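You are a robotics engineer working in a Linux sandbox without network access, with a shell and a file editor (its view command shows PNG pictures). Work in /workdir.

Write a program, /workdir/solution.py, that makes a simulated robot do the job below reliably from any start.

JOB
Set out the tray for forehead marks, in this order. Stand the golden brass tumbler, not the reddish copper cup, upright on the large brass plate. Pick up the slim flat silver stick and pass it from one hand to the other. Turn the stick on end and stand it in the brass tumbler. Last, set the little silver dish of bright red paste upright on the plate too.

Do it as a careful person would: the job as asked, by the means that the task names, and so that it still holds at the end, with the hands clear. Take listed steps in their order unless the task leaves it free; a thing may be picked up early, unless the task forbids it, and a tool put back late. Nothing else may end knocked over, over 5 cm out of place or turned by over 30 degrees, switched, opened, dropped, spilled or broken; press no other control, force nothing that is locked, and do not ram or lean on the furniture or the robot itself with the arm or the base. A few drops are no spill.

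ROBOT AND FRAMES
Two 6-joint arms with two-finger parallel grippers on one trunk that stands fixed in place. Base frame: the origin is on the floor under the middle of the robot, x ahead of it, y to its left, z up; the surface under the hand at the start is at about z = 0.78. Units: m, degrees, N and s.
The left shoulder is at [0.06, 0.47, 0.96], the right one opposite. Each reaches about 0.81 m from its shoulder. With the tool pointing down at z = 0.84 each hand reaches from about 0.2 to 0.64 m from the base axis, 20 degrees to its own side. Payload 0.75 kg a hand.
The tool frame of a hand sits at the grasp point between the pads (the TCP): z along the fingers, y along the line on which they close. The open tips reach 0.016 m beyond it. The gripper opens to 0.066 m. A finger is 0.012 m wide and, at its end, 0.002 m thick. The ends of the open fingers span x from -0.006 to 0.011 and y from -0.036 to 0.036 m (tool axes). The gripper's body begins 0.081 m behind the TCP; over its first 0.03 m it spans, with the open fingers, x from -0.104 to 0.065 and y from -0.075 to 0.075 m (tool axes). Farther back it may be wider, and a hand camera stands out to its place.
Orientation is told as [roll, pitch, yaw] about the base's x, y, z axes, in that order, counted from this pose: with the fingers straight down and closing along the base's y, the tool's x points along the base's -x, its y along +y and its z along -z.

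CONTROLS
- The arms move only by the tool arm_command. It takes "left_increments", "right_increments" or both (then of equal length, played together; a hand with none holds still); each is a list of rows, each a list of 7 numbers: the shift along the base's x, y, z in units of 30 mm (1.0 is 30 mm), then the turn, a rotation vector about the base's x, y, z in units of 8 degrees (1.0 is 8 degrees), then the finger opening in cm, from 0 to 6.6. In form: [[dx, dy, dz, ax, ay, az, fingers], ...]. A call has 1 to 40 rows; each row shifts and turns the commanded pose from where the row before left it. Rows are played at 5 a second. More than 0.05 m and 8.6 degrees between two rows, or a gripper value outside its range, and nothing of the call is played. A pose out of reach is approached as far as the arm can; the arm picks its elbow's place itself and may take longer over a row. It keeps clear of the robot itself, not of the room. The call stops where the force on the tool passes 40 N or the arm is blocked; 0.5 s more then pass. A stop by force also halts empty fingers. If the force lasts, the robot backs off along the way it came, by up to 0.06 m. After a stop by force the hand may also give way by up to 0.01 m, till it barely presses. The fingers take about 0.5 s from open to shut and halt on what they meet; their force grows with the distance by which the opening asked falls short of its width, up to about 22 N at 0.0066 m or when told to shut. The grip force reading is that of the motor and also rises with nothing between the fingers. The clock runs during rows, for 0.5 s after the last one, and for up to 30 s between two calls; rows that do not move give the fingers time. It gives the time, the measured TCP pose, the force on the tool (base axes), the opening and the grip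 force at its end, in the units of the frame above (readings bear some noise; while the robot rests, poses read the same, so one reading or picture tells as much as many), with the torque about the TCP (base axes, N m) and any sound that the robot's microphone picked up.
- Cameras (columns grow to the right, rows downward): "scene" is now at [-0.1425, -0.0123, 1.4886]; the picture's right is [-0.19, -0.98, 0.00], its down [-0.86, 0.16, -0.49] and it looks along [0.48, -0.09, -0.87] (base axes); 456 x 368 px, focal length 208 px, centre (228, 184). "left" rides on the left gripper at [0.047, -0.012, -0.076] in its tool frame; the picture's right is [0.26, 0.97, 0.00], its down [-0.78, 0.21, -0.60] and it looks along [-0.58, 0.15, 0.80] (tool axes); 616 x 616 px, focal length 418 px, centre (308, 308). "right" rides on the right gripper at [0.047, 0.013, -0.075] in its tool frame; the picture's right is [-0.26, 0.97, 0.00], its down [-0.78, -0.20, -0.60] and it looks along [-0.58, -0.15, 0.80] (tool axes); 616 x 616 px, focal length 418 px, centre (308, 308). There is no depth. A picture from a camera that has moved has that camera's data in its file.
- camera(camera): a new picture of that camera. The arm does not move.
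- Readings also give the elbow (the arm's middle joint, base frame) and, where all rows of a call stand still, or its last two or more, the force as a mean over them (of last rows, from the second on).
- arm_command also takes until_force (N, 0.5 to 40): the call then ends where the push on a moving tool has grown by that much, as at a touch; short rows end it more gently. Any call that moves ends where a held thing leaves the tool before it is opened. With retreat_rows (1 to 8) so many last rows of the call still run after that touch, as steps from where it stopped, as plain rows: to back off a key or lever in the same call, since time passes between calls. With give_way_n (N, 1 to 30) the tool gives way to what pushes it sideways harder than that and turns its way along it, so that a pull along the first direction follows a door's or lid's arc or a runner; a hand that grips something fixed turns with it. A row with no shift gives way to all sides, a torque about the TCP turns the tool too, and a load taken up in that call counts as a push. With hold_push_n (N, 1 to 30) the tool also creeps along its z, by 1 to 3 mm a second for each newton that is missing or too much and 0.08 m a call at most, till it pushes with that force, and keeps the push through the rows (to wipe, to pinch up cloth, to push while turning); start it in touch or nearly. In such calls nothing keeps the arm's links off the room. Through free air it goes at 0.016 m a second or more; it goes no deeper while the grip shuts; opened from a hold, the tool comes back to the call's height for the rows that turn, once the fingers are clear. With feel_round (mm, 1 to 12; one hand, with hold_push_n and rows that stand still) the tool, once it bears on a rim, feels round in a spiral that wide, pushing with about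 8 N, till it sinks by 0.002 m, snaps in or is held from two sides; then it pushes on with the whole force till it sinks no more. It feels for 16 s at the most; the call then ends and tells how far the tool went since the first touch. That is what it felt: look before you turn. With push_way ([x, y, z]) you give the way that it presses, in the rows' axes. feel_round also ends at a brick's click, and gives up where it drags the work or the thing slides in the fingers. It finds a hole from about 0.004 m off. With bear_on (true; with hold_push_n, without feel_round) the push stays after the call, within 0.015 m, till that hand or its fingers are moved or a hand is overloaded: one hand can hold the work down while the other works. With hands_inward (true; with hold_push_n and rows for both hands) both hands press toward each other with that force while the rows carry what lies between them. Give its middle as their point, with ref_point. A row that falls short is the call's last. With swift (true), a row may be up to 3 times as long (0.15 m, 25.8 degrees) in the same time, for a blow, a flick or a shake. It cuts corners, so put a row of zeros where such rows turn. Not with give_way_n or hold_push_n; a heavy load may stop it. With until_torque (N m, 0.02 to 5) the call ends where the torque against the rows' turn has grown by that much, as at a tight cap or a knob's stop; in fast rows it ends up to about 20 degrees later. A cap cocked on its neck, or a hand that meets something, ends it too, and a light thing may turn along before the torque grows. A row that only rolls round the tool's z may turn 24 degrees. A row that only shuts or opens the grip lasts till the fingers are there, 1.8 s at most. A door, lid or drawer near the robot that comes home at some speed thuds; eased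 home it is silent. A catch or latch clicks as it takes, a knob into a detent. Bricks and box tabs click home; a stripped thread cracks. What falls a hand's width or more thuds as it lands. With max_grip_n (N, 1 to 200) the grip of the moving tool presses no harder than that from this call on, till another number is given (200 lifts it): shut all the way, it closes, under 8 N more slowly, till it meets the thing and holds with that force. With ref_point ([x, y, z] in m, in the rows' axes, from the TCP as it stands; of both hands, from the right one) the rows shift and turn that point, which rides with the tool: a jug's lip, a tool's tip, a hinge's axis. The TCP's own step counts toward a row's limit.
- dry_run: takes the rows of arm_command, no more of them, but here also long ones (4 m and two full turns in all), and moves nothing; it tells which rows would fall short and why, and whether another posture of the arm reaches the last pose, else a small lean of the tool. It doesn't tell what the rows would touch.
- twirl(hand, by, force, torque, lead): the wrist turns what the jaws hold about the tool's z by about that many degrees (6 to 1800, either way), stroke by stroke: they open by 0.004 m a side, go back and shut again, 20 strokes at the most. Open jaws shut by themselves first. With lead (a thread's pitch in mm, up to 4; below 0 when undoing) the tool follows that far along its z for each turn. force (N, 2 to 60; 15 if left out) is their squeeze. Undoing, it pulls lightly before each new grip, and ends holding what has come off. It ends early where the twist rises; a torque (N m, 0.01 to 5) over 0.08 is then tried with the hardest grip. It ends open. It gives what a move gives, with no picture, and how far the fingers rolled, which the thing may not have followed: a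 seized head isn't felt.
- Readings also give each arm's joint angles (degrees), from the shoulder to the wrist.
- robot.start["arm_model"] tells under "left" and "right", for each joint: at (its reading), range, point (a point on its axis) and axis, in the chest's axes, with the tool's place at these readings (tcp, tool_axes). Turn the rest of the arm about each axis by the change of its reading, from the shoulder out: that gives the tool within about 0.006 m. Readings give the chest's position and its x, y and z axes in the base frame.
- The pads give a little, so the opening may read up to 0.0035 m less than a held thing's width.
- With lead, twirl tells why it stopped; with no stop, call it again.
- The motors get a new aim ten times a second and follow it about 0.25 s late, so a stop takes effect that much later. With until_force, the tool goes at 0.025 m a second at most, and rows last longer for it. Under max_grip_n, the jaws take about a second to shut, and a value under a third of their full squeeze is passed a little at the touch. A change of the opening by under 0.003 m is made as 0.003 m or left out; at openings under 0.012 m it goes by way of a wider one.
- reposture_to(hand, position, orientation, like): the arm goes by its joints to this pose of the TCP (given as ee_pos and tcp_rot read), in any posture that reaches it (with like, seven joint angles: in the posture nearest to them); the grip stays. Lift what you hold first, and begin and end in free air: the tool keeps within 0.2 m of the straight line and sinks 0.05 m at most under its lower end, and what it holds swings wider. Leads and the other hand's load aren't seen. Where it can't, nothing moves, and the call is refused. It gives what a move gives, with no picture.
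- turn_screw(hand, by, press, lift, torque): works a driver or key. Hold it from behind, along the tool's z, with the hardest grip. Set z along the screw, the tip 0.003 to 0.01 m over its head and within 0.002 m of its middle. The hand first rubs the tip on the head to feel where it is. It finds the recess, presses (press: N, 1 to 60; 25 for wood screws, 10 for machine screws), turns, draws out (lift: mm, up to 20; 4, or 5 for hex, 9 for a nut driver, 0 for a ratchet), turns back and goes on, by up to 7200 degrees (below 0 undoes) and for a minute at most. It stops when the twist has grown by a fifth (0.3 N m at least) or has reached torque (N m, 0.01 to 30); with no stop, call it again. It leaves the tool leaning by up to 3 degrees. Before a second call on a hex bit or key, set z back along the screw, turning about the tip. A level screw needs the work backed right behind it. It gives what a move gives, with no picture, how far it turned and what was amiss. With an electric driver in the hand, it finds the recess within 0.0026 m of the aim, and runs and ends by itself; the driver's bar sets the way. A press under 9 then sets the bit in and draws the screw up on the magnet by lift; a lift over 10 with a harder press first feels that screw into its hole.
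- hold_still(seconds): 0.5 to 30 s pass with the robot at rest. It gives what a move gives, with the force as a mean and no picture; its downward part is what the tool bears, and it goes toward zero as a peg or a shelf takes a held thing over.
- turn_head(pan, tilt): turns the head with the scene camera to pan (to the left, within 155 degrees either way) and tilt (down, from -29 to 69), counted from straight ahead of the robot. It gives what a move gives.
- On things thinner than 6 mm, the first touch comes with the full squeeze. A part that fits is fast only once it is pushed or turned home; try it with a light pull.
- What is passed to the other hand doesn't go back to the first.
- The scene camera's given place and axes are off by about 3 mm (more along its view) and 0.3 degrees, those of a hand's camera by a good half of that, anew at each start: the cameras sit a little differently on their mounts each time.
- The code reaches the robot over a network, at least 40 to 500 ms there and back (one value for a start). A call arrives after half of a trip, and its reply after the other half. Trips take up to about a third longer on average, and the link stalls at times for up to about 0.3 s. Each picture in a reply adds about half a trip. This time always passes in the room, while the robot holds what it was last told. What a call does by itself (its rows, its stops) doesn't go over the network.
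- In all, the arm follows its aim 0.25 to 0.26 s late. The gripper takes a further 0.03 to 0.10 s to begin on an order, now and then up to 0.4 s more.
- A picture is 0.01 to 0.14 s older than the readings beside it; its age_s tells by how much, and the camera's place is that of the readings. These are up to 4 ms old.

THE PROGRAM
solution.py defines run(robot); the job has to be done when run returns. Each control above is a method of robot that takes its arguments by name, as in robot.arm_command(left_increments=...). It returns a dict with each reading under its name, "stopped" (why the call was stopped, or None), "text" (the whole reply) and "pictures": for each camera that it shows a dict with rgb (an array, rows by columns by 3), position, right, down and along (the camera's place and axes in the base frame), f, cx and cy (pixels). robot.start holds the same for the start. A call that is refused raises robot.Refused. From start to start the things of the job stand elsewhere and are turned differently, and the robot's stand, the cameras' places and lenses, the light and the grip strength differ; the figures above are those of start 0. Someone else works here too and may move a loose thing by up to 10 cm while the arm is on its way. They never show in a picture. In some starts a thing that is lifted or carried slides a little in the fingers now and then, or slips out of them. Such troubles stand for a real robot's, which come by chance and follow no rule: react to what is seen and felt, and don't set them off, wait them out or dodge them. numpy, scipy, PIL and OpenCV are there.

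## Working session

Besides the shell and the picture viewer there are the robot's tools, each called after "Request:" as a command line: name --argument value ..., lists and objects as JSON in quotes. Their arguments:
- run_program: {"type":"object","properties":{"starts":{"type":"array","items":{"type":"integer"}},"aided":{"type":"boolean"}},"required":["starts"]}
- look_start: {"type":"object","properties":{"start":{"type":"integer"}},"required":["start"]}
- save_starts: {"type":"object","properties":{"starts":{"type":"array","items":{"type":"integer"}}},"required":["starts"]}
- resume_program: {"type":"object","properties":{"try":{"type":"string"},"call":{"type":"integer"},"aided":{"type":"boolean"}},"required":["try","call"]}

Start 0 reads:
clock: 0.0
left_ee_pos: [0.2651, 0.119, 1.0934]
left_tcp_rot: [0.7, 0.3, 0.0]
left_force: [0.2, -1.2, 0.3]
left_torque: [-0.07, -0.02, 0.01]
left_grip_width: 0.066
left_grasp_force: 0.0
left_joint angles: [59.7, 10.5, 0.0, 70.1, 0.0, 100.1, 59.7]
left_elbow: [0.117, 0.372, 1.244]
right_ee_pos: [0.2691, -0.1084, 1.0977]
right_tcp_rot: [-0.5, 0.3, 0.1]
right_force: [0.3, 0.7, 1.0]
right_torque: [0.03, -0.08, 0.01]
right_grip_width: 0.066
right_grasp_force: 0.0
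right_joint angles: [60.0, 13.1, 0.0, 65.7, 0.0, 101.9, 59.8]
right_elbow: [0.123, -0.3609, 1.2391]
chest position: [-0.0, -0.0001, 0.9599]
chest axes: [[1.0, 0.0, 0.0], [0.0, 1.0, 0.0], [0.0, 0.0, 1.0]]
head pan, tilt: [-10.8, 60.8]
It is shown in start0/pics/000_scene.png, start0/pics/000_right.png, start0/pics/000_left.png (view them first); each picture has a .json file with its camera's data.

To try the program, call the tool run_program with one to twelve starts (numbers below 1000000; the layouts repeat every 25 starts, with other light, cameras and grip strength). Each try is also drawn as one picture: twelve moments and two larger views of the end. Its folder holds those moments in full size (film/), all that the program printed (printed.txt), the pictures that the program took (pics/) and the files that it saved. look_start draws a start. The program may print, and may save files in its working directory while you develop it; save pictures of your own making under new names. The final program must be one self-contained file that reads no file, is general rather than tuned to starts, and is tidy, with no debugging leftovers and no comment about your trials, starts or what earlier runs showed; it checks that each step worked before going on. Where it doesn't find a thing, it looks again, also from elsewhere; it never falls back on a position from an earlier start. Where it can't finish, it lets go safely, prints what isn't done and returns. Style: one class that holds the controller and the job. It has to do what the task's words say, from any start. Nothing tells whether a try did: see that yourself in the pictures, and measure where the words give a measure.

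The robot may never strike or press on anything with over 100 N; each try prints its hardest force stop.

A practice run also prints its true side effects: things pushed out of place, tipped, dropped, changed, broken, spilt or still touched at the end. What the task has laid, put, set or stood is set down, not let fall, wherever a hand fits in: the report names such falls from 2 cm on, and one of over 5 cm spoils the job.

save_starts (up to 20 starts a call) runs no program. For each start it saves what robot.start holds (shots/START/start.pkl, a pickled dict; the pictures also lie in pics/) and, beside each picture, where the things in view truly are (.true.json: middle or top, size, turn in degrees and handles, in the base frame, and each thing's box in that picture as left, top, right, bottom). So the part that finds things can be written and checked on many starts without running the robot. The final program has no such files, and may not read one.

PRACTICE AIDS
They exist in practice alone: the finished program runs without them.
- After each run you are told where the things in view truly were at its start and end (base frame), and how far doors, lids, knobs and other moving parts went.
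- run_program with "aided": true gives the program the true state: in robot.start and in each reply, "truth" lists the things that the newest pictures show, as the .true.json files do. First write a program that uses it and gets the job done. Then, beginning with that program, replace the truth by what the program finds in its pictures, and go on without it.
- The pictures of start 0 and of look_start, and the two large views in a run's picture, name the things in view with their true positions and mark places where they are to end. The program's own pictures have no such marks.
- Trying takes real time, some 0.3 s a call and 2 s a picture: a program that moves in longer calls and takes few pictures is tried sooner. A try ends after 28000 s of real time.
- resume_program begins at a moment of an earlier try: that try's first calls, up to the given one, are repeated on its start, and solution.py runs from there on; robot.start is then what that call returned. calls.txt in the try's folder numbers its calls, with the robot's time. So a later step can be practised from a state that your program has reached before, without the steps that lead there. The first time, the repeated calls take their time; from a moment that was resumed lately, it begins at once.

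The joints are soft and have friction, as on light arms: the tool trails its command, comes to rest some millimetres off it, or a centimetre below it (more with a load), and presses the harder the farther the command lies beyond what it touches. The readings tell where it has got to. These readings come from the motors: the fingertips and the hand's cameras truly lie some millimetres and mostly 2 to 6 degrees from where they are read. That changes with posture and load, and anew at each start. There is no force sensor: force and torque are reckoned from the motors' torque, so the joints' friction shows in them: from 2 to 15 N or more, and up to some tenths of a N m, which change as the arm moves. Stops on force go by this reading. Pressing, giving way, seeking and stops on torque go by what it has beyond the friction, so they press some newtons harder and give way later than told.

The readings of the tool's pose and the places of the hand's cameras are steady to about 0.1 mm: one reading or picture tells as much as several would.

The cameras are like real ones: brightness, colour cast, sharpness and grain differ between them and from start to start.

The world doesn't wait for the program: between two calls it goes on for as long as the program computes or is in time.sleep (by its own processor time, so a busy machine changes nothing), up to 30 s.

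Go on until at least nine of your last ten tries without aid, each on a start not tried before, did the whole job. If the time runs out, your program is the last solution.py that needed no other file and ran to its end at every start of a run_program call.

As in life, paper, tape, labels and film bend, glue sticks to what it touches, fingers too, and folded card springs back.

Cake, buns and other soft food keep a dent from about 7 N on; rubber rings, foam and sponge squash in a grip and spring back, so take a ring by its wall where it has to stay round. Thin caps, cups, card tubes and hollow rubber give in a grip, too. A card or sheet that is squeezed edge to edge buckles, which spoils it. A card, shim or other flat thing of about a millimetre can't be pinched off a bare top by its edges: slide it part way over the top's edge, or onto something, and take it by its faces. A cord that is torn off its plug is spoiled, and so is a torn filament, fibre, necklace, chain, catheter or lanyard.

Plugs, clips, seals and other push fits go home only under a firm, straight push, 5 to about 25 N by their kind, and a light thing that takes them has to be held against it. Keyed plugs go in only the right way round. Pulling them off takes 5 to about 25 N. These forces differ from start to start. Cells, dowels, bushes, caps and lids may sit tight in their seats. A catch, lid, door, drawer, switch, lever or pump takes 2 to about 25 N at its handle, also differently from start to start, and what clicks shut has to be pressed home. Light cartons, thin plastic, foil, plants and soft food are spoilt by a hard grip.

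```bash
cd /workdir; ls -laR . | head -50; cat start0/pics/*.json; nproc; free -g; python3 -V; pip list 2>/dev/null
```

```text
.:
total 16
drwxr-xr-x  4 agent agent 4096 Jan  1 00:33 .
drwxr-xr-x 22 root  root  4096 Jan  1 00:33 ..
drwxr-xr-x  2 agent agent 4096 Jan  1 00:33 pics
drwxr-xr-x  3 agent agent 4096 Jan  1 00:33 start0

./pics:
total 8
drwxr-xr-x 2 agent agent 4096 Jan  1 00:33 .
drwxr-xr-x 4 agent agent 4096 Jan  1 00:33 ..

./start0:
total 12
drwxr-xr-x 3 agent agent 4096 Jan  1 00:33 .
drwxr-xr-x 4 agent agent 4096 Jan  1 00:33 ..
drwxr-xr-x 2 agent agent 4096 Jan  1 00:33 pics

./start0/pics:
total 1252
drwxr-xr-x 2 agent agent   4096 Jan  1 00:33 .
drwxr-xr-x 3 agent agent   4096 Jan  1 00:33 ..
-rw-r--r-- 1 agent agent    196 Jan  1  1970 000_left.json
-rw-r--r-- 1 agent agent 533647 Jan  1  1970 000_left.png
-rw-r--r-- 1 agent agent    199 Jan  1  1970 000_right.json
-rw-r--r-- 1 agent agent 491907 Jan  1  1970 000_right.png
-rw-r--r-- 1 agent agent    199 Jan  1  1970 000_scene.json
-rw-r--r-- 1 agent agent 229320 Jan  1  1970 000_scene.png
{"position": [0.2182, 0.1054, 1.1694], "right": [-0.2557, 0.9667, 0.0111], "down": [0.7779, 0.1988, 0.596], "along": [0.5739, 0.1611, -0.8029], "f": 417.8, "cx": 308.0, "cy": 308.0, "age_s": 0.03}{"position": [0.2221, -0.0959, 1.1731], "right": [0.2547, 0.967, -0.011], "down": [0.7785, -0.1982, 0.5955], "along": [0.5736, -0.1603, -0.8033], "f": 417.8, "cx": 308.0, "cy": 308.0, "age_s": 0.044}{"position": [-0.1425, -0.0123, 1.4886], "right": [-0.1867, -0.9824, 0.0], "down": [-0.8578, 0.163, -0.4875], "along": [0.4789, -0.091, -0.8731], "f": 208.5, "cx": 228.0, "cy": 184.0, "age_s": 0.028}2
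               total        used        free      shared  buff/cache   available
Mem:               3           0           3           0           0           3
Swap:              0           0           0
Python 3.13.15
```

View /workdir/start0/pics/000_scene.png

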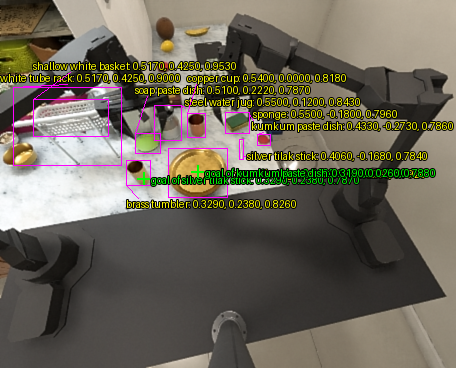

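View /workdir/start0/pics/000_right.png

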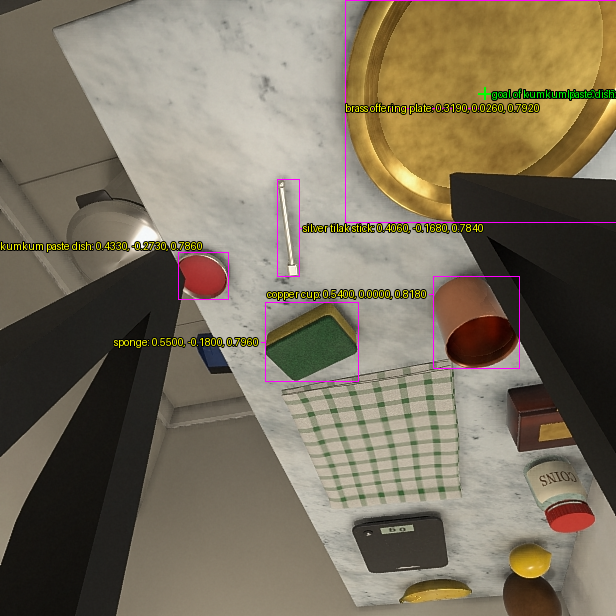

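View /workdir/start0/pics/000_left.png

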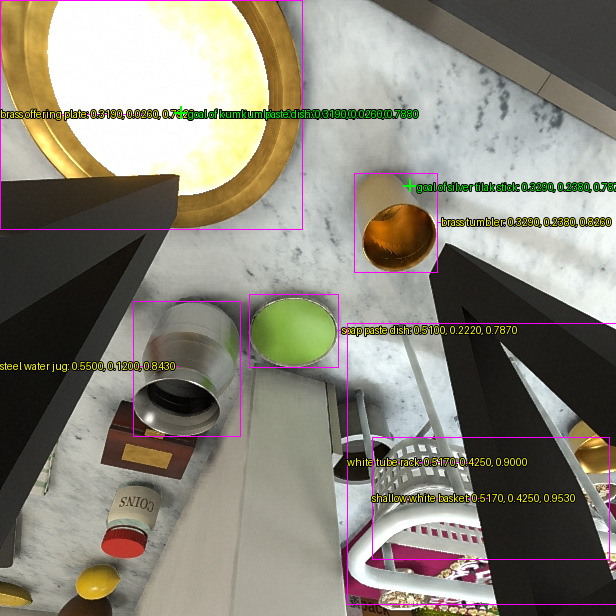

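Request:
save_starts --starts '[0,1,2,3,4,5,6,7,8,9,10,11,12,13,14,15,16,17,18,19]'

```text
shots/0: start.pkl, pics/000_scene.true.json, pics/000_right.true.json, pics/000_left.true.json
shots/1: start.pkl, pics/000_scene.true.json, pics/000_right.true.json, pics/000_left.true.json
shots/2: start.pkl, pics/000_scene.true.json, pics/000_right.true.json, pics/000_left.true.json
shots/3: start.pkl, pics/000_scene.true.json, pics/000_right.true.json, pics/000_left.true.json
shots/4: start.pkl, pics/000_scene.true.json, pics/000_right.true.json, pics/000_left.true.json
shots/5: start.pkl, pics/000_scene.true.json, pics/000_right.true.json, pics/000_left.true.json
shots/6: start.pkl, pics/000_scene.true.json, pics/000_right.true.json, pics/000_left.true.json
shots/7: start.pkl, pics/000_scene.true.json, pics/000_right.true.json, pics/000_left.true.json
shots/8: start.pkl, pics/000_scene.true.json, pics/000_right.true.json, pics/000_left.true.json
shots/9: start.pkl, pics/000_scene.true.json, pics/000_right.true.json, pics/000_left.true.json
shots/10: start.pkl, pics/000_scene.true.json, pics/000_right.true.json, pics/000_left.true.json
shots/11: start.pkl, pics/000_scene.true.json, pics/000_right.true.json, pics/000_left.true.json
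shots/12: start.pkl, pics/000_scene.true.json, pics/000_right.true.json, pics/000_left.true.json
shots/13: start.pkl, pics/000_scene.true.json, pics/000_right.true.json, pics/000_left.true.json
shots/14: start.pkl, pics/000_scene.true.json, pics/000_right.true.json, pics/000_left.true.json
shots/15: start.pkl, pics/000_scene.true.json, pics/000_right.true.json, pics/000_left.true.json
shots/16: start.pkl, pics/000_scene.true.json, pics/000_right.true.json, pics/000_left.true.json
shots/17: start.pkl, pics/000_scene.true.json, pics/000_right.true.json, pics/000_left.true.json
shots/18: start.pkl, pics/000_scene.true.json, pics/000_right.true.json, pics/000_left.true.json
shots/19: start.pkl, pics/000_scene.true.json, pics/000_right.true.json, pics/000_left.true.json
```

```bash
cd /workdir; ls shots/0 shots/0/pics; cat shots/0/pics/000_scene.true.json; echo; python3 -c "
import pickle, numpy as np
s=pickle.load(open('shots/0/start.pkl','rb'))
for k,v in s.items():
    if k=='pictures':
        for c,p in v.items(): print(c,{a:(b if a!='rgb' else b.shape) for a,b in p.items()})
    else: print(k,repr(v))
"; python3 -c "
import scipy, cv2, PIL, numpy; print(scipy.__version__, cv2.__version__, PIL.__version__, numpy.__version__)"; python3 -c "import matplotlib"; python3 -c "import sklearn"; python3 -c "import torch"; which gcc g++ cc
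```

```text
shots/0:
pics
start.pkl

shots/0/pics:
000_left.json
000_left.png
000_left.true.json
000_right.json
000_right.png
000_right.true.json
000_scene.json
000_scene.png
000_scene.true.json
{"time_s": 0.0, "things": [{"name": "brass tumbler", "centre": [0.329, 0.238, 0.826], "size": [0.06, 0.057, 0.092], "yaw": -179.0, "tilt": 0, "foot_top_z": [0.78, 0.872], "box": [126, 160, 150, 185]}, {"name": "brass offering plate", "centre": [0.319, 0.026, 0.792], "size": [0.23, 0.23, 0.023], "yaw": 175.0, "tilt": 0, "foot_top_z": [0.78, 0.803], "box": [168, 148, 227, 197]}, {"name": "silver tilak stick", "centre": [0.406, -0.168, 0.784], "size": [0.107, 0.012, 0.008], "yaw": 171.0, "tilt": 0, "foot_top_z": [0.78, 0.788], "box": [239, 139, 243, 159]}, {"name": "kumkum paste dish", "centre": [0.433, -0.273, 0.786], "size": [0.058, 0.058, 0.013], "yaw": -27.0, "tilt": 0, "foot_top_z": [0.78, 0.793], "box": [257, 134, 270, 145]}, {"name": "steel water jug", "centre": [0.55, 0.12, 0.843], "size": [0.096, 0.094, 0.126], "yaw": -90.0, "tilt": 0, "foot_top_z": [0.78, 0.906], "box": [154, 105, 181, 140]}, {"name": "soap paste dish", "centre": [0.51, 0.222, 0.787], "size": [0.104, 0.1, 0.015], "yaw": -90.0, "tilt": 0, "foot_top_z": [0.78, 0.795], "box": [135, 133, 160, 153]}, {"name": "copper cup", "centre": [0.54, 0.0, 0.818], "size": [0.072, 0.068, 0.075], "yaw": -90.0, "tilt": 0, "foot_top_z": [0.78, 0.855], "box": [187, 113, 205, 137]}, {"name": "white tube rack", "centre": [0.517, 0.425, 0.9], "size": [0.287, 0.143, 0.241], "yaw": -88.0, "tilt": 0, "foot_top_z": [0.78, 1.021], "box": [13, 87, 121, 165]}, {"name": "sponge", "centre": [0.55, -0.18, 0.796], "corners": [[0.593, -0.212, 0.783], [0.563, -0.128, 0.783], [0.507, -0.148, 0.797], [0.537, -0.232, 0.809]], "top_z": 0.812, "box":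 [225, 112, 249, 133]}, {"name": "shallow white basket", "centre": [0.517, 0.425, 0.953], "size": [0.22, 0.096, 0.06], "yaw": -88.0, "tilt": 0, "foot_top_z": [0.923, 0.983], "box": [33, 99, 108, 136]}]}
stopped None
text 'clock: 0.0\nleft_ee_pos: [0.2651, 0.119, 1.0934]\nleft_tcp_rot: [0.7, 0.3, 0.0]\nleft_force: [0.2, -1.2, 0.3]\nleft_torque: [-0.07, -0.02, 0.01]\nleft_grip_width: 0.066\nleft_grasp_force: 0.0\nleft_joint angles: [59.7, 10.5, 0.0, 70.1, 0.0, 100.1, 59.7]\nleft_elbow: [0.117, 0.372, 1.244]\nright_ee_pos: [0.2691, -0.1084, 1.0977]\nright_tcp_rot: [-0.5, 0.3, 0.1]\nright_force: [0.3, 0.7, 1.0]\nright_torque: [0.03, -0.08, 0.01]\nright_grip_width: 0.066\nright_grasp_force: 0.0\nright_joint angles: [60.0, 13.1, 0.0, 65.7, 0.0, 101.9, 59.8]\nright_elbow: [0.123, -0.3609, 1.2391]\nchest position: [-0.0, -0.0001, 0.9599]\nchest axes: [[1.0, 0.0, 0.0], [0.0, 1.0, 0.0], [0.0, 0.0, 1.0]]\nhead pan, tilt: [-10.8, 60.8]'
clock 0.0
left_ee_pos [0.2651, 0.119, 1.0934]
left_tcp_rot [0.7, 0.3, 0.0]
left_force [0.2, -1.2, 0.3]
left_torque [-0.07, -0.02, 0.01]
left_grip_width 0.066
left_grasp_force 0.0
left_joint angles [59.7, 10.5, 0.0, 70.1, 0.0, 100.1, 59.7]
left_elbow [0.117, 0.372, 1.244]
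right_ee_pos [0.2691, -0.1084, 1.0977]
right_tcp_rot [-0.5, 0.3, 0.1]
right_force [0.3, 0.7, 1.0]
right_torque [0.03, -0.08, 0.01]
right_grip_width 0.066
right_grasp_force 0.0
right_joint angles [60.0, 13.1, 0.0, 65.7, 0.0, 101.9, 59.8]
right_elbow [0.123, -0.3609, 1.2391]
chest position [-0.0, -0.0001, 0.9599]
chest axes [[1.0, 0.0, 0.0], [0.0, 1.0, 0.0], [0.0, 0.0, 1.0]]
head pan, tilt [-10.8, 60.8]
scene {'position': array([-0.1425, -0.0123,  1.4886]), 'right': array([-0.1867, -0.9824,  0.    ]), 'down': array([-0.8578,  0.163 , -0.4875]), 'along': array([ 0.4789, -0.091 , -0.8731]), 'f': 208.5, 'cx': 228.0, 'cy': 184.0, 'age_s': 0.028, 'rgb': (368, 456, 3)}
right {'position': array([ 0.2221, -0.0959,  1.1731]), 'right': array([ 0.2547,  0.967 , -0.011 ]), 'down': array([ 0.7785, -0.1982,  0.5955]), 'along': array([ 0.5736, -0.1603, -0.8033]), 'f': 417.8, 'cx': 308.0, 'cy': 308.0, 'age_s': 0.044, 'rgb': (616, 616, 3)}
left {'position': array([0.2182, 0.1054, 1.1694]), 'right': array([-0.2557,  0.9667,  0.0111]), 'down': array([0.7779, 0.1988, 0.596 ]), 'along': array([ 0.5739,  0.1611, -0.8029]), 'f': 417.8, 'cx': 308.0, 'cy': 308.0, 'age_s': 0.03, 'rgb': (616, 616, 3)}
arm_model {'left': {'at': [59.73, 10.46, 0.0, 70.13, -0.04, 100.15, 59.69], 'range': [[-175.0, 175.0], [-104.0, 70.0], [0.0, 0.0], [2.0, 178.0], [-175.0, 175.0], [-105.0, 126.0], [-175.0, 175.0]], 'point': [[0.06, 0.47, -0.0481], [0.06, 0.47, 0.0], [0.06, 0.47, 0.0], [0.117, 0.3724, 0.2842], [0.2164, 0.202, 0.3169], [0.2661, 0.1167, 0.3333], [0.2655, 0.1179, 0.2285]], 'axis': [[0.0, 0.0, -1.0], [0.8637, 0.504, 0.0], [0.0, 0.0, 0.0], [0.8637, 0.504, 0.0], [-0.4972, 0.8521, -0.1635], [0.8636, 0.5041, 0.0007], [0.0059, -0.0114, 0.9999]], 'slides': [False, False, False, False, False, False, False], 'tcp':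 [0.265, 0.119, 0.1335], 'tool_axes': [[-1.0, -0.0002, 0.0051], [-0.0001, 0.9999, 0.0114], [-0.0051, 0.0114, -0.9999]]}, 'right': {'at': [59.96, 13.08, 0.0, 65.66, 0.03, 101.92, 59.82], 'range': [[-175.0, 175.0], [-104.0, 70.0], [0.0, 0.0], [2.0, 178.0], [-175.0, 175.0], [-105.0, 126.0], [-175.0, 175.0]], 'point': [[0.06, -0.47, -0.048], [0.06, -0.47, 0.0], [0.06, -0.47, 0.0], [0.123, -0.361, 0.2787], [0.2212, -0.1912, 0.3178], [0.2703, -0.1063, 0.3373], [0.2696, -0.1073, 0.2326]], 'axis': [[0.0, 0.0, 1.0], [-0.8657, 0.5006, 0.0], [0.0, 0.0, 0.0], [-0.8657, 0.5006, 0.0], [0.4909, 0.849, 0.1953], [-0.8658, 0.5005, 0.0006], [-0.0062, -0.0096, -0.9999]], 'slides': [False, False, False, False, False, False, False], 'tcp': [0.2691, -0.1082, 0.1376], 'tool_axes': [[-1.0, -0.0017, 0.0054], [-0.0018, 1.0, -0.0096], [-0.0054, -0.0096, -0.9999]]}}
1.16.1 4.12.0 12.3.0 2.3.5Traceback (most recent call last):
  File "<string>", line 1, in <module>
    import matplotlib
ModuleNotFoundError: No module named 'matplotlib'
Traceback (most recent call last):
  File "<string>", line 1, in <module>
    import sklearn
ModuleNotFoundError: No module named 'sklearn'
Traceback (most recent call last):
  File "<string>", line 1, in <module>
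    import torch
ModuleNotFoundError: No module named 'torch'
which: no gcc in (/usr/local/sbin:/usr/local/bin:/usr/sbin:/usr/bin:/sbin:/bin)
which: no g++ in (/usr/local/sbin:/usr/local/bin:/usr/sbin:/usr/bin:/sbin:/bin)
which: no cc in (/usr/local/sbin:/usr/local/bin:/usr/sbin:/usr/bin:/sbin:/bin)
```

Request:
save_starts --starts '[20,21,22,23,24,25,26,27,28,29,30,31,32,33,34,35,36,37,38,39]'

```text
shots/20: start.pkl, pics/000_scene.true.json, pics/000_right.true.json, pics/000_left.true.json
shots/21: start.pkl, pics/000_scene.true.json, pics/000_right.true.json, pics/000_left.true.json
shots/22: start.pkl, pics/000_scene.true.json, pics/000_right.true.json, pics/000_left.true.json
shots/23: start.pkl, pics/000_scene.true.json, pics/000_right.true.json, pics/000_left.true.json
shots/24: start.pkl, pics/000_scene.true.json, pics/000_right.true.json, pics/000_left.true.json
shots/25: start.pkl, pics/000_scene.true.json, pics/000_right.true.json, pics/000_left.true.json
shots/26: start.pkl, pics/000_scene.true.json, pics/000_right.true.json, pics/000_left.true.json
shots/27: start.pkl, pics/000_scene.true.json, pics/000_right.true.json, pics/000_left.true.json
shots/28: start.pkl, pics/000_scene.true.json, pics/000_right.true.json, pics/000_left.true.json
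shots/29: start.pkl, pics/000_scene.true.json, pics/000_right.true.json, pics/000_left.true.json
shots/30: start.pkl, pics/000_scene.true.json, pics/000_right.true.json, pics/000_left.true.json
shots/31: start.pkl, pics/000_scene.true.json, pics/000_right.true.json, pics/000_left.true.json
shots/32: start.pkl, pics/000_scene.true.json, pics/000_right.true.json, pics/000_left.true.json
shots/33: start.pkl, pics/000_scene.true.json, pics/000_right.true.json, pics/000_left.true.json
shots/34: start.pkl, pics/000_scene.true.json, pics/000_right.true.json, pics/000_left.true.json
shots/35: start.pkl, pics/000_scene.true.json, pics/000_right.true.json, pics/000_left.true.json
shots/36: start.pkl, pics/000_scene.true.json, pics/000_right.true.json, pics/000_left.true.json
shots/37: start.pkl, pics/000_scene.true.json, pics/000_right.true.json, pics/000_left.true.json
shots/38: start.pkl, pics/000_scene.true.json, pics/000_right.true.json, pics/000_left.true.json
shots/39: start.pkl, pics/000_scene.true.json, pics/000_right.true.json, pics/000_left.true.json
```

```bash
cd /workdir; mkdir -p dev; cat > dev/list.py <<'E'
import json,pickle,sys
for s in range(0,40):
    T={}
    for c in ('scene','left','right'):
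        for t in json.load(open(f'shots/{s}/pics/000_{c}.true.json'))['things']:
            T.setdefault(t['name'],t)
    st=pickle.load(open(f'shots/{s}/start.pkl','rb'))
    print(s, st['left_ee_pos'],st['right_ee_pos'],st['head pan, tilt'], st['pictures']['scene']['position'],st['pictures']['scene']['f'],st['pictures']['left']['f'])
    for n,t in T.items():
        print('    ',n,t['centre'],t.get('size'),t.get('yaw'),t.get('foot_top_z'))
E
python3 dev/list.py | head -150
```

```text
0 [0.2651, 0.119, 1.0934] [0.2691, -0.1084, 1.0977] [-10.8, 60.8] [-0.1425 -0.0123  1.4886] 208.5 417.8
     brass tumbler [0.329, 0.238, 0.826] [0.06, 0.057, 0.092] -179.0 [0.78, 0.872]
     brass offering plate [0.319, 0.026, 0.792] [0.23, 0.23, 0.023] 175.0 [0.78, 0.803]
     silver tilak stick [0.406, -0.168, 0.784] [0.107, 0.012, 0.008] 171.0 [0.78, 0.788]
     kumkum paste dish [0.433, -0.273, 0.786] [0.058, 0.058, 0.013] -27.0 [0.78, 0.793]
     steel water jug [0.55, 0.12, 0.843] [0.096, 0.094, 0.126] -90.0 [0.78, 0.906]
     soap paste dish [0.51, 0.222, 0.787] [0.104, 0.1, 0.015] -90.0 [0.78, 0.795]
     copper cup [0.54, 0.0, 0.818] [0.072, 0.068, 0.075] -90.0 [0.78, 0.855]
     white tube rack [0.517, 0.425, 0.9] [0.287, 0.143, 0.241] -88.0 [0.78, 1.021]
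     sponge [0.55, -0.18, 0.796] None None None
     shallow white basket [0.517, 0.425, 0.953] [0.22, 0.096, 0.06] -88.0 [0.923, 0.983]
1 [0.3371, 0.2477, 1.0821] [0.2849, -0.0554, 1.089] [17.1, 49.1] [-0.1326  0.0229  1.5034] 170.8 417.8
     brass tumbler [0.305, 0.34, 0.826] [0.06, 0.057, 0.092] 152.0 [0.78, 0.872]
     brass offering plate [0.4, 0.05, 0.792] [0.23, 0.23, 0.023] -90.0 [0.78, 0.803]
     silver tilak stick [0.391, -0.229, 0.784] [0.107, 0.012, 0.008] -172.0 [0.78, 0.788]
     kumkum paste dish [0.497, -0.153, 0.786] [0.058, 0.058, 0.013] -72.0 [0.78, 0.793]
     white tube rack [0.568, 0.475, 0.9] [0.287, 0.143, 0.241] -88.0 [0.78, 1.021]
     shallow white basket [0.568, 0.475, 0.953] [0.22, 0.096, 0.06] -88.0 [0.923, 0.983]
     steel water jug [0.6, 0.17, 0.843] [0.096, 0.094, 0.126] -90.0 [0.78, 0.906]
     soap paste dish [0.56, 0.272, 0.787] [0.104, 0.1, 0.015] -90.0 [0.78, 0.795]
     copper cup [0.59, 0.05, 0.818] [0.072, 0.068, 0.075] -90.0 [0.78, 0.855]
     sponge [0.6, -0.13, 0.796] None None None
     alcove light switch rocker [0.74, 0.231, 1.263] None None None
2 [0.2991, 0.1905, 1.0905] [0.3301, -0.128, 1.0581] [17.6, 52.0] [-0.1354  0.0227  1.4995] 197.4 417.8
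     brass tumbler [0.382, 0.294, 0.826] [0.06, 0.057, 0.092] 36.0 [0.78, 0.872]
     brass offering plate [0.424, 0.014, 0.792] [0.23, 0.23, 0.023] -2.0 [0.78, 0.803]
     silver tilak stick [0.361, -0.149, 0.784] [0.107, 0.012, 0.008] -13.0 [0.78, 0.788]
     kumkum paste dish [0.477, -0.196, 0.786] [0.058, 0.058, 0.013] 175.0 [0.78, 0.793]
     white tube rack [0.617, 0.425, 0.9] [0.287, 0.143, 0.241] -88.0 [0.78, 1.021]
     copper cup [0.64, 0.0, 0.818] [0.072, 0.068, 0.075] -90.0 [0.78, 0.855]
     sponge [0.65, -0.18, 0.796] None None None
     shallow white basket [0.617, 0.425, 0.953] [0.22, 0.096, 0.06] -88.0 [0.923, 0.983]
     soap paste dish [0.61, 0.222, 0.787] [0.104, 0.1, 0.015] -90.0 [0.78, 0.795]
     steel water jug [0.65, 0.12, 0.843] [0.096, 0.094, 0.126] -90.0 [0.78, 0.906]
3 [0.3166, 0.16, 1.0587] [0.2743, -0.0957, 1.093] [-1.8, 61.1] [-0.1416 -0.0021  1.4883] 222.5 417.8
     brass tumbler [0.378, 0.205, 0.826] [0.06, 0.057, 0.092] 84.0 [0.78, 0.872]
     brass offering plate [0.304, 0.03, 0.792] [0.23, 0.23, 0.023] 6.0 [0.78, 0.803]
     silver tilak stick [0.229, -0.199, 0.784] [0.107, 0.012, 0.008] 90.0 [0.78, 0.788]
     kumkum paste dish [0.398, -0.164, 0.786] [0.058, 0.058, 0.013] 157.0 [0.78, 0.793]
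     steel water jug [0.55, 0.17, 0.843] [0.096, 0.094, 0.126] -90.0 [0.78, 0.906]
     copper cup [0.54, 0.05, 0.818] [0.072, 0.068, 0.075] -90.0 [0.78, 0.855]
     soap paste dish [0.51, 0.272, 0.787] [0.104, 0.1, 0.015] -90.0 [0.78, 0.795]
     white tube rack [0.518, 0.475, 0.9] [0.287, 0.143, 0.241] -88.0 [0.78, 1.021]
     shallow white basket [0.518, 0.475, 0.953] [0.22, 0.096, 0.06] -88.0 [0.923, 0.983]
     sponge [0.55, -0.13, 0.796] None None None
4 [0.2753, 0.091, 1.0575] [0.2618, -0.1248, 1.0854] [-5.3, 64.0] [-0.1453 -0.0057  1.485 ] 179.0 417.8
     brass tumbler [0.387, 0.193, 0.826] [0.06, 0.057, 0.092] 105.0 [0.78, 0.872]
     brass offering plate [0.4, 0.0, 0.792] [0.23, 0.23, 0.023] -90.0 [0.78, 0.803]
     silver tilak stick [0.317, -0.25, 0.784] [0.107, 0.012, 0.008] -8.0 [0.78, 0.788]
     kumkum paste dish [0.467, -0.192, 0.786] [0.058, 0.058, 0.013] 27.0 [0.78, 0.793]
     steel water jug [0.6, 0.12, 0.843] [0.096, 0.094, 0.126] -90.0 [0.78, 0.906]
     soap paste dish [0.56, 0.222, 0.787] [0.104, 0.1, 0.015] -90.0 [0.78, 0.795]
     copper cup [0.59, 0.0, 0.818] [0.072, 0.068, 0.075] -90.0 [0.78, 0.855]
     white tube rack [0.567, 0.425, 0.9] [0.287, 0.143, 0.241] -88.0 [0.78, 1.021]
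     sponge [0.6, -0.18, 0.796] None None None
     shallow white basket [0.567, 0.425, 0.953] [0.22, 0.096, 0.06] -88.0 [0.923, 0.983]
5 [0.308, 0.1757, 1.0586] [0.2788, -0.0794, 1.0577] [-3.5, 56.4] [-0.1366 -0.0042  1.4938] 184.3 417.8
     brass tumbler [0.412, 0.273, 0.826] [0.06, 0.057, 0.092] 53.0 [0.78, 0.872]
     brass offering plate [0.343, 0.058, 0.792] [0.23, 0.23, 0.023] 85.0 [0.78, 0.803]
     silver tilak stick [0.313, -0.12, 0.784] [0.107, 0.012, 0.008] -22.0 [0.78, 0.788]
     kumkum paste dish [0.472, -0.228, 0.786] [0.058, 0.058, 0.013] -95.0 [0.78, 0.793]
     white tube rack [0.568, 0.425, 0.9] [0.287, 0.143, 0.241] -88.0 [0.78, 1.021]
     soap paste dish [0.56, 0.222, 0.787] [0.104, 0.1, 0.015] -90.0 [0.78, 0.795]
     steel water jug [0.6, 0.12, 0.843] [0.096, 0.094, 0.126] -90.0 [0.78, 0.906]
     shallow white basket [0.568, 0.425, 0.953] [0.22, 0.096, 0.06] -88.0 [0.923, 0.983]
     copper cup [0.59, 0.0, 0.818] [0.072, 0.068, 0.075] -90.0 [0.78, 0.855]
     sponge [0.6, -0.18, 0.796] None None None
6 [0.3235, 0.2652, 1.1159] [0.2864, -0.0444, 1.0571] [9.7, 55.4] [-0.1363  0.0122  1.4952] 217.3 417.8
     brass tumbler [0.304, 0.341, 0.826] [0.06, 0.057, 0.092] -90.0 [0.78, 0.872]
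     brass offering plate [0.35, 0.05, 0.792] [0.23, 0.23, 0.023] -90.0 [0.78, 0.803]
     silver tilak stick [0.256, -0.134, 0.784] [0.107, 0.012, 0.008] -90.0 [0.78, 0.788]
     kumkum paste dish [0.391, -0.18, 0.786] [0.058, 0.058, 0.013] 84.0 [0.78, 0.793]
     white tube rack [0.518, 0.475, 0.9] [0.287, 0.143, 0.241] -88.0 [0.78, 1.021]
     shallow white basket [0.518, 0.475, 0.953] [0.22, 0.096, 0.06] -88.0 [0.923, 0.983]
     copper cup [0.54, 0.05, 0.818] [0.072, 0.068, 0.075] -90.0 [0.78, 0.855]
     steel water jug [0.55, 0.17, 0.843] [0.096, 0.094, 0.126] -90.0 [0.78, 0.906]
     sponge [0.55, -0.13, 0.796] None None None
     soap paste dish [0.51, 0.272, 0.787] [0.104, 0.1, 0.015] -90.0 [0.78, 0.795]
     alcove light switch rocker [0.69, 0.231, 1.263] None None None
7 [0.2846, 0.0589, 1.0565] [0.297, -0.1935, 1.1073] [-12.8, 55.1] [-0.1369 -0.016   1.4955] 204.0 417.8
     brass tumbler [0.343, 0.147, 0.826] [0.06, 0.057, 0.092] -170.0 [0.78, 0.872]
     brass offering plate [0.395, -0.04, 0.792] [0.23, 0.23, 0.023] -179.0 [0.78, 0.803]
     silver tilak stick [0.312, -0.239, 0.784] [0.107, 0.012, 0.008] 105.0 [0.78, 0.788]
     kumkum paste dish [0.49, -0.287, 0.786] [0.058, 0.058, 0.013] 58.0 [0.78, 0.793]
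     steel water jug [0.6, 0.07, 0.843] [0.096, 0.094, 0.126] -90.0 [0.78, 0.906]
     soap paste dish [0.56, 0.172, 0.787] [0.104, 0.1, 0.015] -90.0 [0.78, 0.795]
     copper cup [0.59, -0.05, 0.818] [0.072, 0.068, 0.075] -90.0 [0.78, 0.855]
     white tube rack [0.568, 0.375, 0.9] [0.287, 0.143, 0.241] -88.0 [0.78, 1.021]
     sponge [0.6, -0.23, 0.796] None None None
     shallow white basket [0.568, 0.375, 0.953] [0.22, 0.096, 0.06] -88.0 [0.923, 0.983]
8 [0.2601, 0.1294, 1.1038] [0.2645, -0.1193, 1.0998] [2.0, 62.0] [-0.1428  0.0022  1.4872] 216.9 417.8
     brass tumbler [0.357, 0.193, 0.826] [0.06, 0.057, 0.092] 77.0 [0.78, 0.872]
     brass offering plate [0.368, 0.015, 0.792] [0.23, 0.23, 0.023] 177.0 [0.78, 0.803]
     silver tilak stick [0.34, -0.192, 0.784] [0.107, 0.012, 0.008] -29.0 [0.78, 0.788]
     kumkum paste dish [0.491, -0.204, 0.786] [0.058, 0.058, 0.013] 97.0 [0.78, 0.793]
     steel water jug [0.6, 0.12, 0.843] [0.096, 0.094, 0.126] -90.0 [0.78, 0.906]
     soap paste dish [0.56, 0.222, 0.787] [0.104, 0.1, 0.015] -90.0 [0.78, 0.795]
     white tube rack [0.567, 0.425, 0.9] [0.287, 0.143, 0.241] -88.0 [0.78, 1.021]
9 [0.3159, 0.161, 1.0582] [0.2862, -0.044, 1.0575] [9.9, 50.9] [-0.132   0.0131  1.5009] 171.3 417.8
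     brass tumbler [0.459, 0.359, 0.826] [0.06, 0.057, 0.092] 94.0 [0.78, 0.872]
     brass offering plate [0.45, 0.05, 0.792] [0.23, 0.23, 0.023] -90.0 [0.78, 0.803]
     silver tilak stick [0.458, -0.186, 0.784] [0.107, 0.012, 0.008] 115.0 [0.78, 0.788]
     kumkum paste dish [0.538, -0.176, 0.786] [0.058, 0.058, 0.013] 105.0 [0.78, 0.793]
     steel water jug [0.65, 0.17, 0.843] [0.096, 0.094, 0.126] -90.0 [0.78, 0.906]
     soap paste dish [0.61, 0.272, 0.787] [0.104, 0.1, 0.015] -90.0 [0.78, 0.795]
     copper cup [0.64, 0.05, 0.818] [0.072, 0.068, 0.075] -90.0 [0.78, 0.855]
10 [0.2728, 0.099, 1.0587] [0.3147, -0.1623, 1.0869] [-2.0, 63.4] [-0.1443 -0.0022  1.4858] 189.6 417.8
     brass tumbler [0.361, 0.217, 0.826] [0.06, 0.057, 0.092] 109.0 [0.78, 0.872]
     brass offering plate [0.345, 0.009, 0.792] [0.23, 0.23, 0.023] 167.0 [0.78, 0.803]
     silver tilak stick [0.315, -0.206, 0.784] [0.107, 0.012, 0.008] 85.0 [0.78, 0.788]
     kumkum paste dish [0.486, -0.237, 0.786] [0.058, 0.058, 0.013] -23.0 [0.78, 0.793]
     steel water jug [0.6, 0.12, 0.843] [0.096, 0.094, 0.126] -90.0 [0.78, 0.906]
     sponge [0.6, -0.18, 0.796] None None None
     copper cup [0.59, 0.0, 0.818] [0.072, 0.068, 0.075] -90.0 [0.78, 0.855]
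     soap paste dish [0.56, 0.222, 0.787] [0.104, 0.1, 0.015] -90.0 [0.78, 0.795]
     white tube rack [0.567, 0.425, 0.9] [0.287, 0.143, 0.241] -88.0 [0.78, 1.021]
11 [0.2806, 0.0736, 1.057] [0.3587, -0.2163, 1.059] [-21.4, 52.4] [-0.1374 -0.0272  1.4989] 189.4 417.8
     brass tumbler [0.291, 0.128, 0.826] [0.06, 0.057, 0.092] 122.0 [0.78, 0.872]
     brass offering plate [0.4, -0.05, 0.792] [0.23, 0.23, 0.023] -90.0 [0.78, 0.803]
     silver tilak stick [0.369, -0.289, 0.784] [0.107, 0.012, 0.008] 100.0 [0.78, 0.788]
     kumkum paste dish [0.478, -0.32, 0.786] [0.058, 0.058, 0.013] -110.0 [0.78, 0.793]
     sponge [0.6, -0.23, 0.796] None None None
     copper cup [0.59, -0.05, 0.818] [0.072, 0.068, 0.075] -90.0 [0.78, 0.855]
     steel water jug [0.6, 0.07, 0.843] [0.096, 0.094, 0.126] -90.0 [0.78, 0.906]
     soap paste dish [0.56, 0.172, 0.787] [0.104, 0.1, 0.015] -90.0 [0.78, 0.795]
     white tube rack [0.568, 0.375, 0.9] [0.287, 0.143, 0.241] -88.0 [0.78, 1.021]
     shallow white basket [0.568, 0.375, 0.953] [0.22, 0.096, 0.06] -88.0 [0.923, 0.983]
12 [0.2789, 0.0815, 1.0784] [0.3133, -0.1662, 1.1023] [-15.5, 43.2] [-0.1272 -0.022   1.5117] 174.4 417.8
     brass tumbler [0.423, 0.182, 0.826] [0.06, 0.057, 0.092] -133.0 [0.78, 0.872]
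     brass offering plate [0.4, 0.0, 0.792] [0.23, 0.23, 0.023] -90.0 [0.78, 0.803]
     silver tilak stick [0.309, -0.227, 0.784] [0.107, 0.012, 0.008] -78.0 [0.78, 0.788]
     kumkum paste dish [0.433, -0.195, 0.786] [0.058, 0.058, 0.013] 169.0 [0.78, 0.793]
     steel water jug [0.6, 0.12, 0.843] [0.096, 0.094, 0.126] -90.0 [0.78, 0.906]
     copper cup [0.59, 0.0, 0.818] [0.072, 0.068, 0.075] -90.0 [0.78, 0.855]
     sponge [0.6, -0.18, 0.796] None None None
     soap paste dish [0.56, 0.222, 0.787] [0.104, 0.1, 0.015] -90.0 [0.78, 0.795]
13 [0.3122, 0.1678, 1.1153] [0.279, -0.0783, 1.0577] [-3.4, 60.7] [-0.1413 -0.004   1.4888] 215.3 417.8
     brass tumbler [0.474, 0.239, 0.826] [0.06, 0.057, 0.092] 11.0 [0.78, 0.872]
     brass offering plate [0.45, 0.0, 0.792] [0.23, 0.23, 0.023] -90.0 [0.78, 0.803]
     silver tilak stick [0.514, -0.151, 0.784] [0.107, 0.012, 0.008] 168.0 [0.78, 0.788]
     kumkum paste dish [0.502, -0.213, 0.786] [0.058, 0.058, 0.013] -100.0 [0.78, 0.793]
     white tube rack [0.618, 0.425, 0.9] [0.287, 0.143, 0.241] -88.0 [0.78, 1.021]
     shallow white basket [0.618, 0.425, 0.953] [0.22, 0.096, 0.06] -88.0 [0.923, 0.983]
     steel water jug [0.65, 0.12, 0.843] [0.096, 0.094, 0.126] -90.0 [0.78, 0.906]
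     copper cup [0.64, 0.0, 0.818] [0.072, 0.068, 0.075] -90.0 [0.78, 0.855]
     soap paste dish [0.61, 0.222, 0.787] [0.104, 0.1, 0.015] -90.0 [0.78, 0.795]
14 [0.3475, 0.28, 1.1204] [0.2762, -0.0866, 1.0577] [7.5, 47.9] [-0.1288  0.0104  1.505 ] 178.4 417.8
     brass tumbler [0.302, 0.297, 0.826] [0.06, 0.057, 0.092] 139.0 [0.78, 0.872]
     brass offering plate [0.35, 0.05, 0.792] [0.23, 0.23, 0.023] -90.0 [0.78, 0.803]
     silver tilak stick [0.22, -0.2, 0.784] [0.107, 0.012, 0.008] 119.0 [0.78, 0.788]Traceback (most recent call last):
  File "/workdir/dev/list.py", line 10, in <module>
    print('    ',n,t['centre'],t.get('size'),t.get('yaw'),t.get('foot_top_z'))
    ~~~~~^^^^^^^^^^^^^^^^^^^^^^^^^^^^^^^^^^^^^^^^^^^^^^^^^^^^^^^^^^^^^^^^^^^^^
BrokenPipeError: [Errno 32] Broken pipe
```

```bash
cd /workdir; cat > dev/mont.py <<'E'
import sys,cv2,numpy as np
def mont(ims,cols,labels=None):
    h=max(i.shape[0] for i in ims); w=max(i.shape[1] for i in ims)
    rows=(len(ims)+cols-1)//cols
    M=np.zeros((rows*h,cols*w,3),np.uint8)
    for k,i in enumerate(ims):
        i=np.ascontiguousarray(i)
        if labels: cv2.putText(i,str(labels[k]),(4,16),0,0.55,(0,255,255),2)
        M[k//cols*h:k//cols*h+i.shape[0],k%cols*w:k%cols*w+i.shape[1]]=i
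    return M
if __name__=='__main__':
    ims=[cv2.imread(f'shots/{s}/pics/000_scene.png')[40:260,40:420] for s in range(25)]
    cv2.imwrite('dev/m.png',mont(ims,5,list(range(25))))
E
python3 dev/mont.py
```

```text
(no output)
```

View /workdir/dev/m.png

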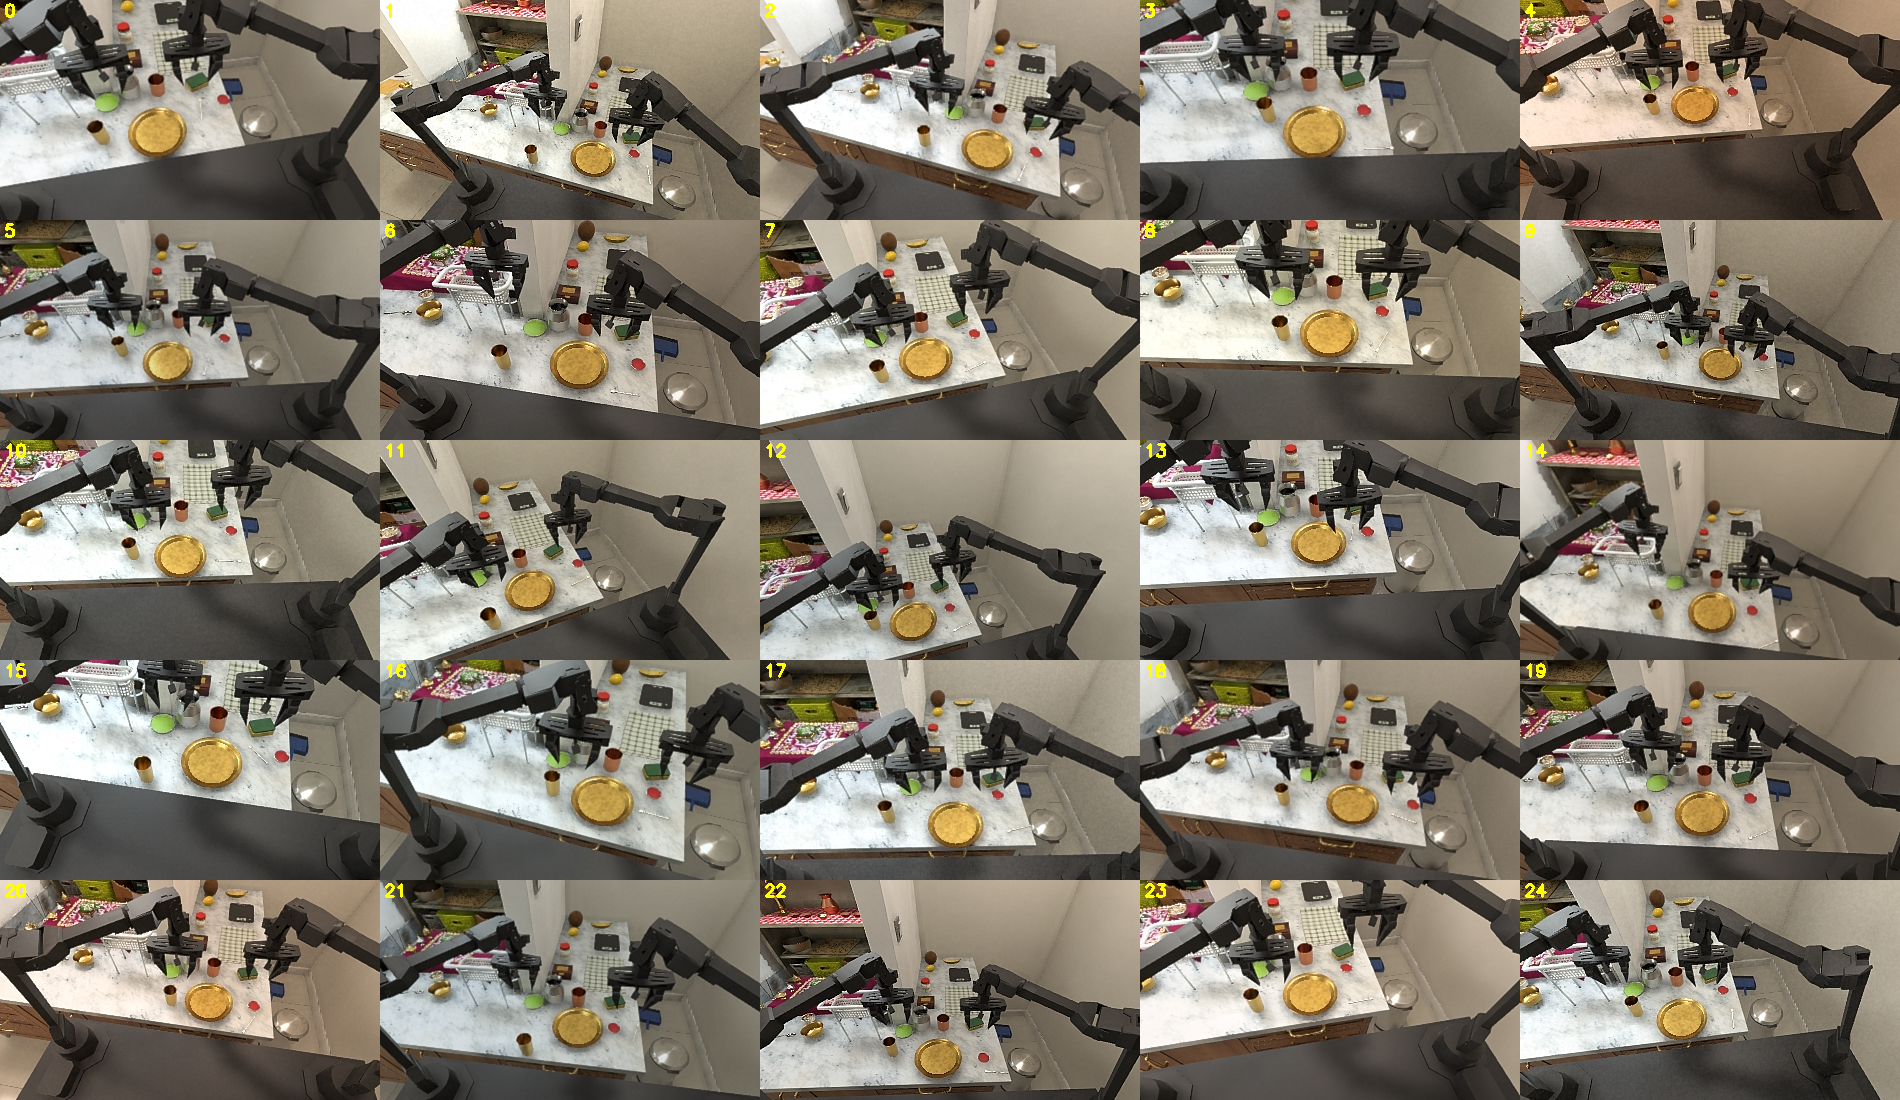

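```bash
cd /workdir; cat > dev/list.py <<'E'
import json,pickle,sys
for s in list(range(0,25))+[25,26,27]:
    T={}
    for c in ('scene','left','right'):
        for t in json.load(open(f'shots/{s}/pics/000_{c}.true.json'))['things']:
            T.setdefault(t['name'],t)
    f=lambda n:(T[n]['centre'][:2] if n in T else None)
    print(s,'T',f('brass tumbler'),'P',f('brass offering plate'),'S',f('silver tilak stick'),T.get('silver tilak stick',{}).get('yaw'),'D',f('kumkum paste dish'),'jug',f('steel water jug'))
E
python3 dev/list.py; python3 -c "
import sys; sys.path.insert(0,'dev')
from mont import *
ims=[cv2.imread(f'shots/{s}/pics/000_right.png') for s in (0,3,4,7,13,17)]
cv2.imwrite('dev/m.png',mont(ims,3))
ims=[cv2.imread(f'shots/{s}/pics/000_left.png') for s in (0,3,4,7,13,17)]
cv2.imwrite('dev/m2.png',mont(ims,3))
"
```

```text
0 T [0.329, 0.238] P [0.319, 0.026] S [0.406, -0.168] 171.0 D [0.433, -0.273] jug [0.55, 0.12]
1 T [0.305, 0.34] P [0.4, 0.05] S [0.391, -0.229] -172.0 D [0.497, -0.153] jug [0.6, 0.17]
2 T [0.382, 0.294] P [0.424, 0.014] S [0.361, -0.149] -13.0 D [0.477, -0.196] jug [0.65, 0.12]
3 T [0.378, 0.205] P [0.304, 0.03] S [0.229, -0.199] 90.0 D [0.398, -0.164] jug [0.55, 0.17]
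4 T [0.387, 0.193] P [0.4, 0.0] S [0.317, -0.25] -8.0 D [0.467, -0.192] jug [0.6, 0.12]
5 T [0.412, 0.273] P [0.343, 0.058] S [0.313, -0.12] -22.0 D [0.472, -0.228] jug [0.6, 0.12]
6 T [0.304, 0.341] P [0.35, 0.05] S [0.256, -0.134] -90.0 D [0.391, -0.18] jug [0.55, 0.17]
7 T [0.343, 0.147] P [0.395, -0.04] S [0.312, -0.239] 105.0 D [0.49, -0.287] jug [0.6, 0.07]
8 T [0.357, 0.193] P [0.368, 0.015] S [0.34, -0.192] -29.0 D [0.491, -0.204] jug [0.6, 0.12]
9 T [0.459, 0.359] P [0.45, 0.05] S [0.458, -0.186] 115.0 D [0.538, -0.176] jug [0.65, 0.17]
10 T [0.361, 0.217] P [0.345, 0.009] S [0.315, -0.206] 85.0 D [0.486, -0.237] jug [0.6, 0.12]
11 T [0.291, 0.128] P [0.4, -0.05] S [0.369, -0.289] 100.0 D [0.478, -0.32] jug [0.6, 0.07]
12 T [0.423, 0.182] P [0.4, 0.0] S [0.309, -0.227] -78.0 D [0.433, -0.195] jug [0.6, 0.12]
13 T [0.474, 0.239] P [0.45, 0.0] S [0.514, -0.151] 168.0 D [0.502, -0.213] jug [0.65, 0.12]
14 T [0.302, 0.297] P [0.35, 0.05] S [0.22, -0.2] 119.0 D [0.382, -0.141] jug [0.55, 0.17]
15 T [0.253, 0.228] P [0.35, 0.0] S [0.422, -0.176] -136.0 D [0.423, -0.263] jug [0.55, 0.12]
16 T [0.394, 0.239] P [0.4, 0.05] S [0.395, -0.142] -92.0 D [0.492, -0.132] jug [0.6, 0.17]
17 T [0.382, 0.245] P [0.343, -0.036] S [0.32, -0.299] -77.0 D [0.504, -0.24] jug [0.6, 0.07]
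18 T [0.424, 0.301] P [0.45, 0.0] S [0.411, -0.221] -108.0 D [0.49, -0.265] jug [0.65, 0.12]
19 T [0.317, 0.28] P [0.35, 0.05] S [0.263, -0.186] -64.0 D [0.439, -0.16] jug [0.55, 0.17]
20 T [0.364, 0.179] P [0.386, 0.002] S [0.295, -0.192] -30.0 D [0.398, -0.213] jug [0.6, 0.12]
21 T [0.278, 0.232] P [0.424, 0.036] S [0.436, -0.226] 164.0 D [0.442, -0.126] jug [0.6, 0.17]
22 T [0.418, 0.257] P [0.375, 0.028] S [0.29, -0.241] -97.0 D [0.368, -0.194] jug [0.6, 0.12]
23 T [0.402, 0.182] P [0.426, -0.04] S [0.356, -0.243] 93.0 D [0.55, -0.225] jug [0.65, 0.07]
24 T [0.415, 0.246] P [0.346, 0.039] S [0.318, -0.193] 171.0 D [0.494, -0.179] jug [0.6, 0.17]
25 T [0.329, 0.238] P [0.319, 0.026] S [0.406, -0.168] 171.0 D [0.433, -0.273] jug [0.55, 0.12]
26 T [0.305, 0.34] P [0.4, 0.05] S [0.391, -0.229] -172.0 D [0.497, -0.153] jug [0.6, 0.17]
27 T [0.382, 0.294] P [0.424, 0.014] S [0.361, -0.15] -14.0 D [0.477, -0.196] jug [0.65, 0.12]
```

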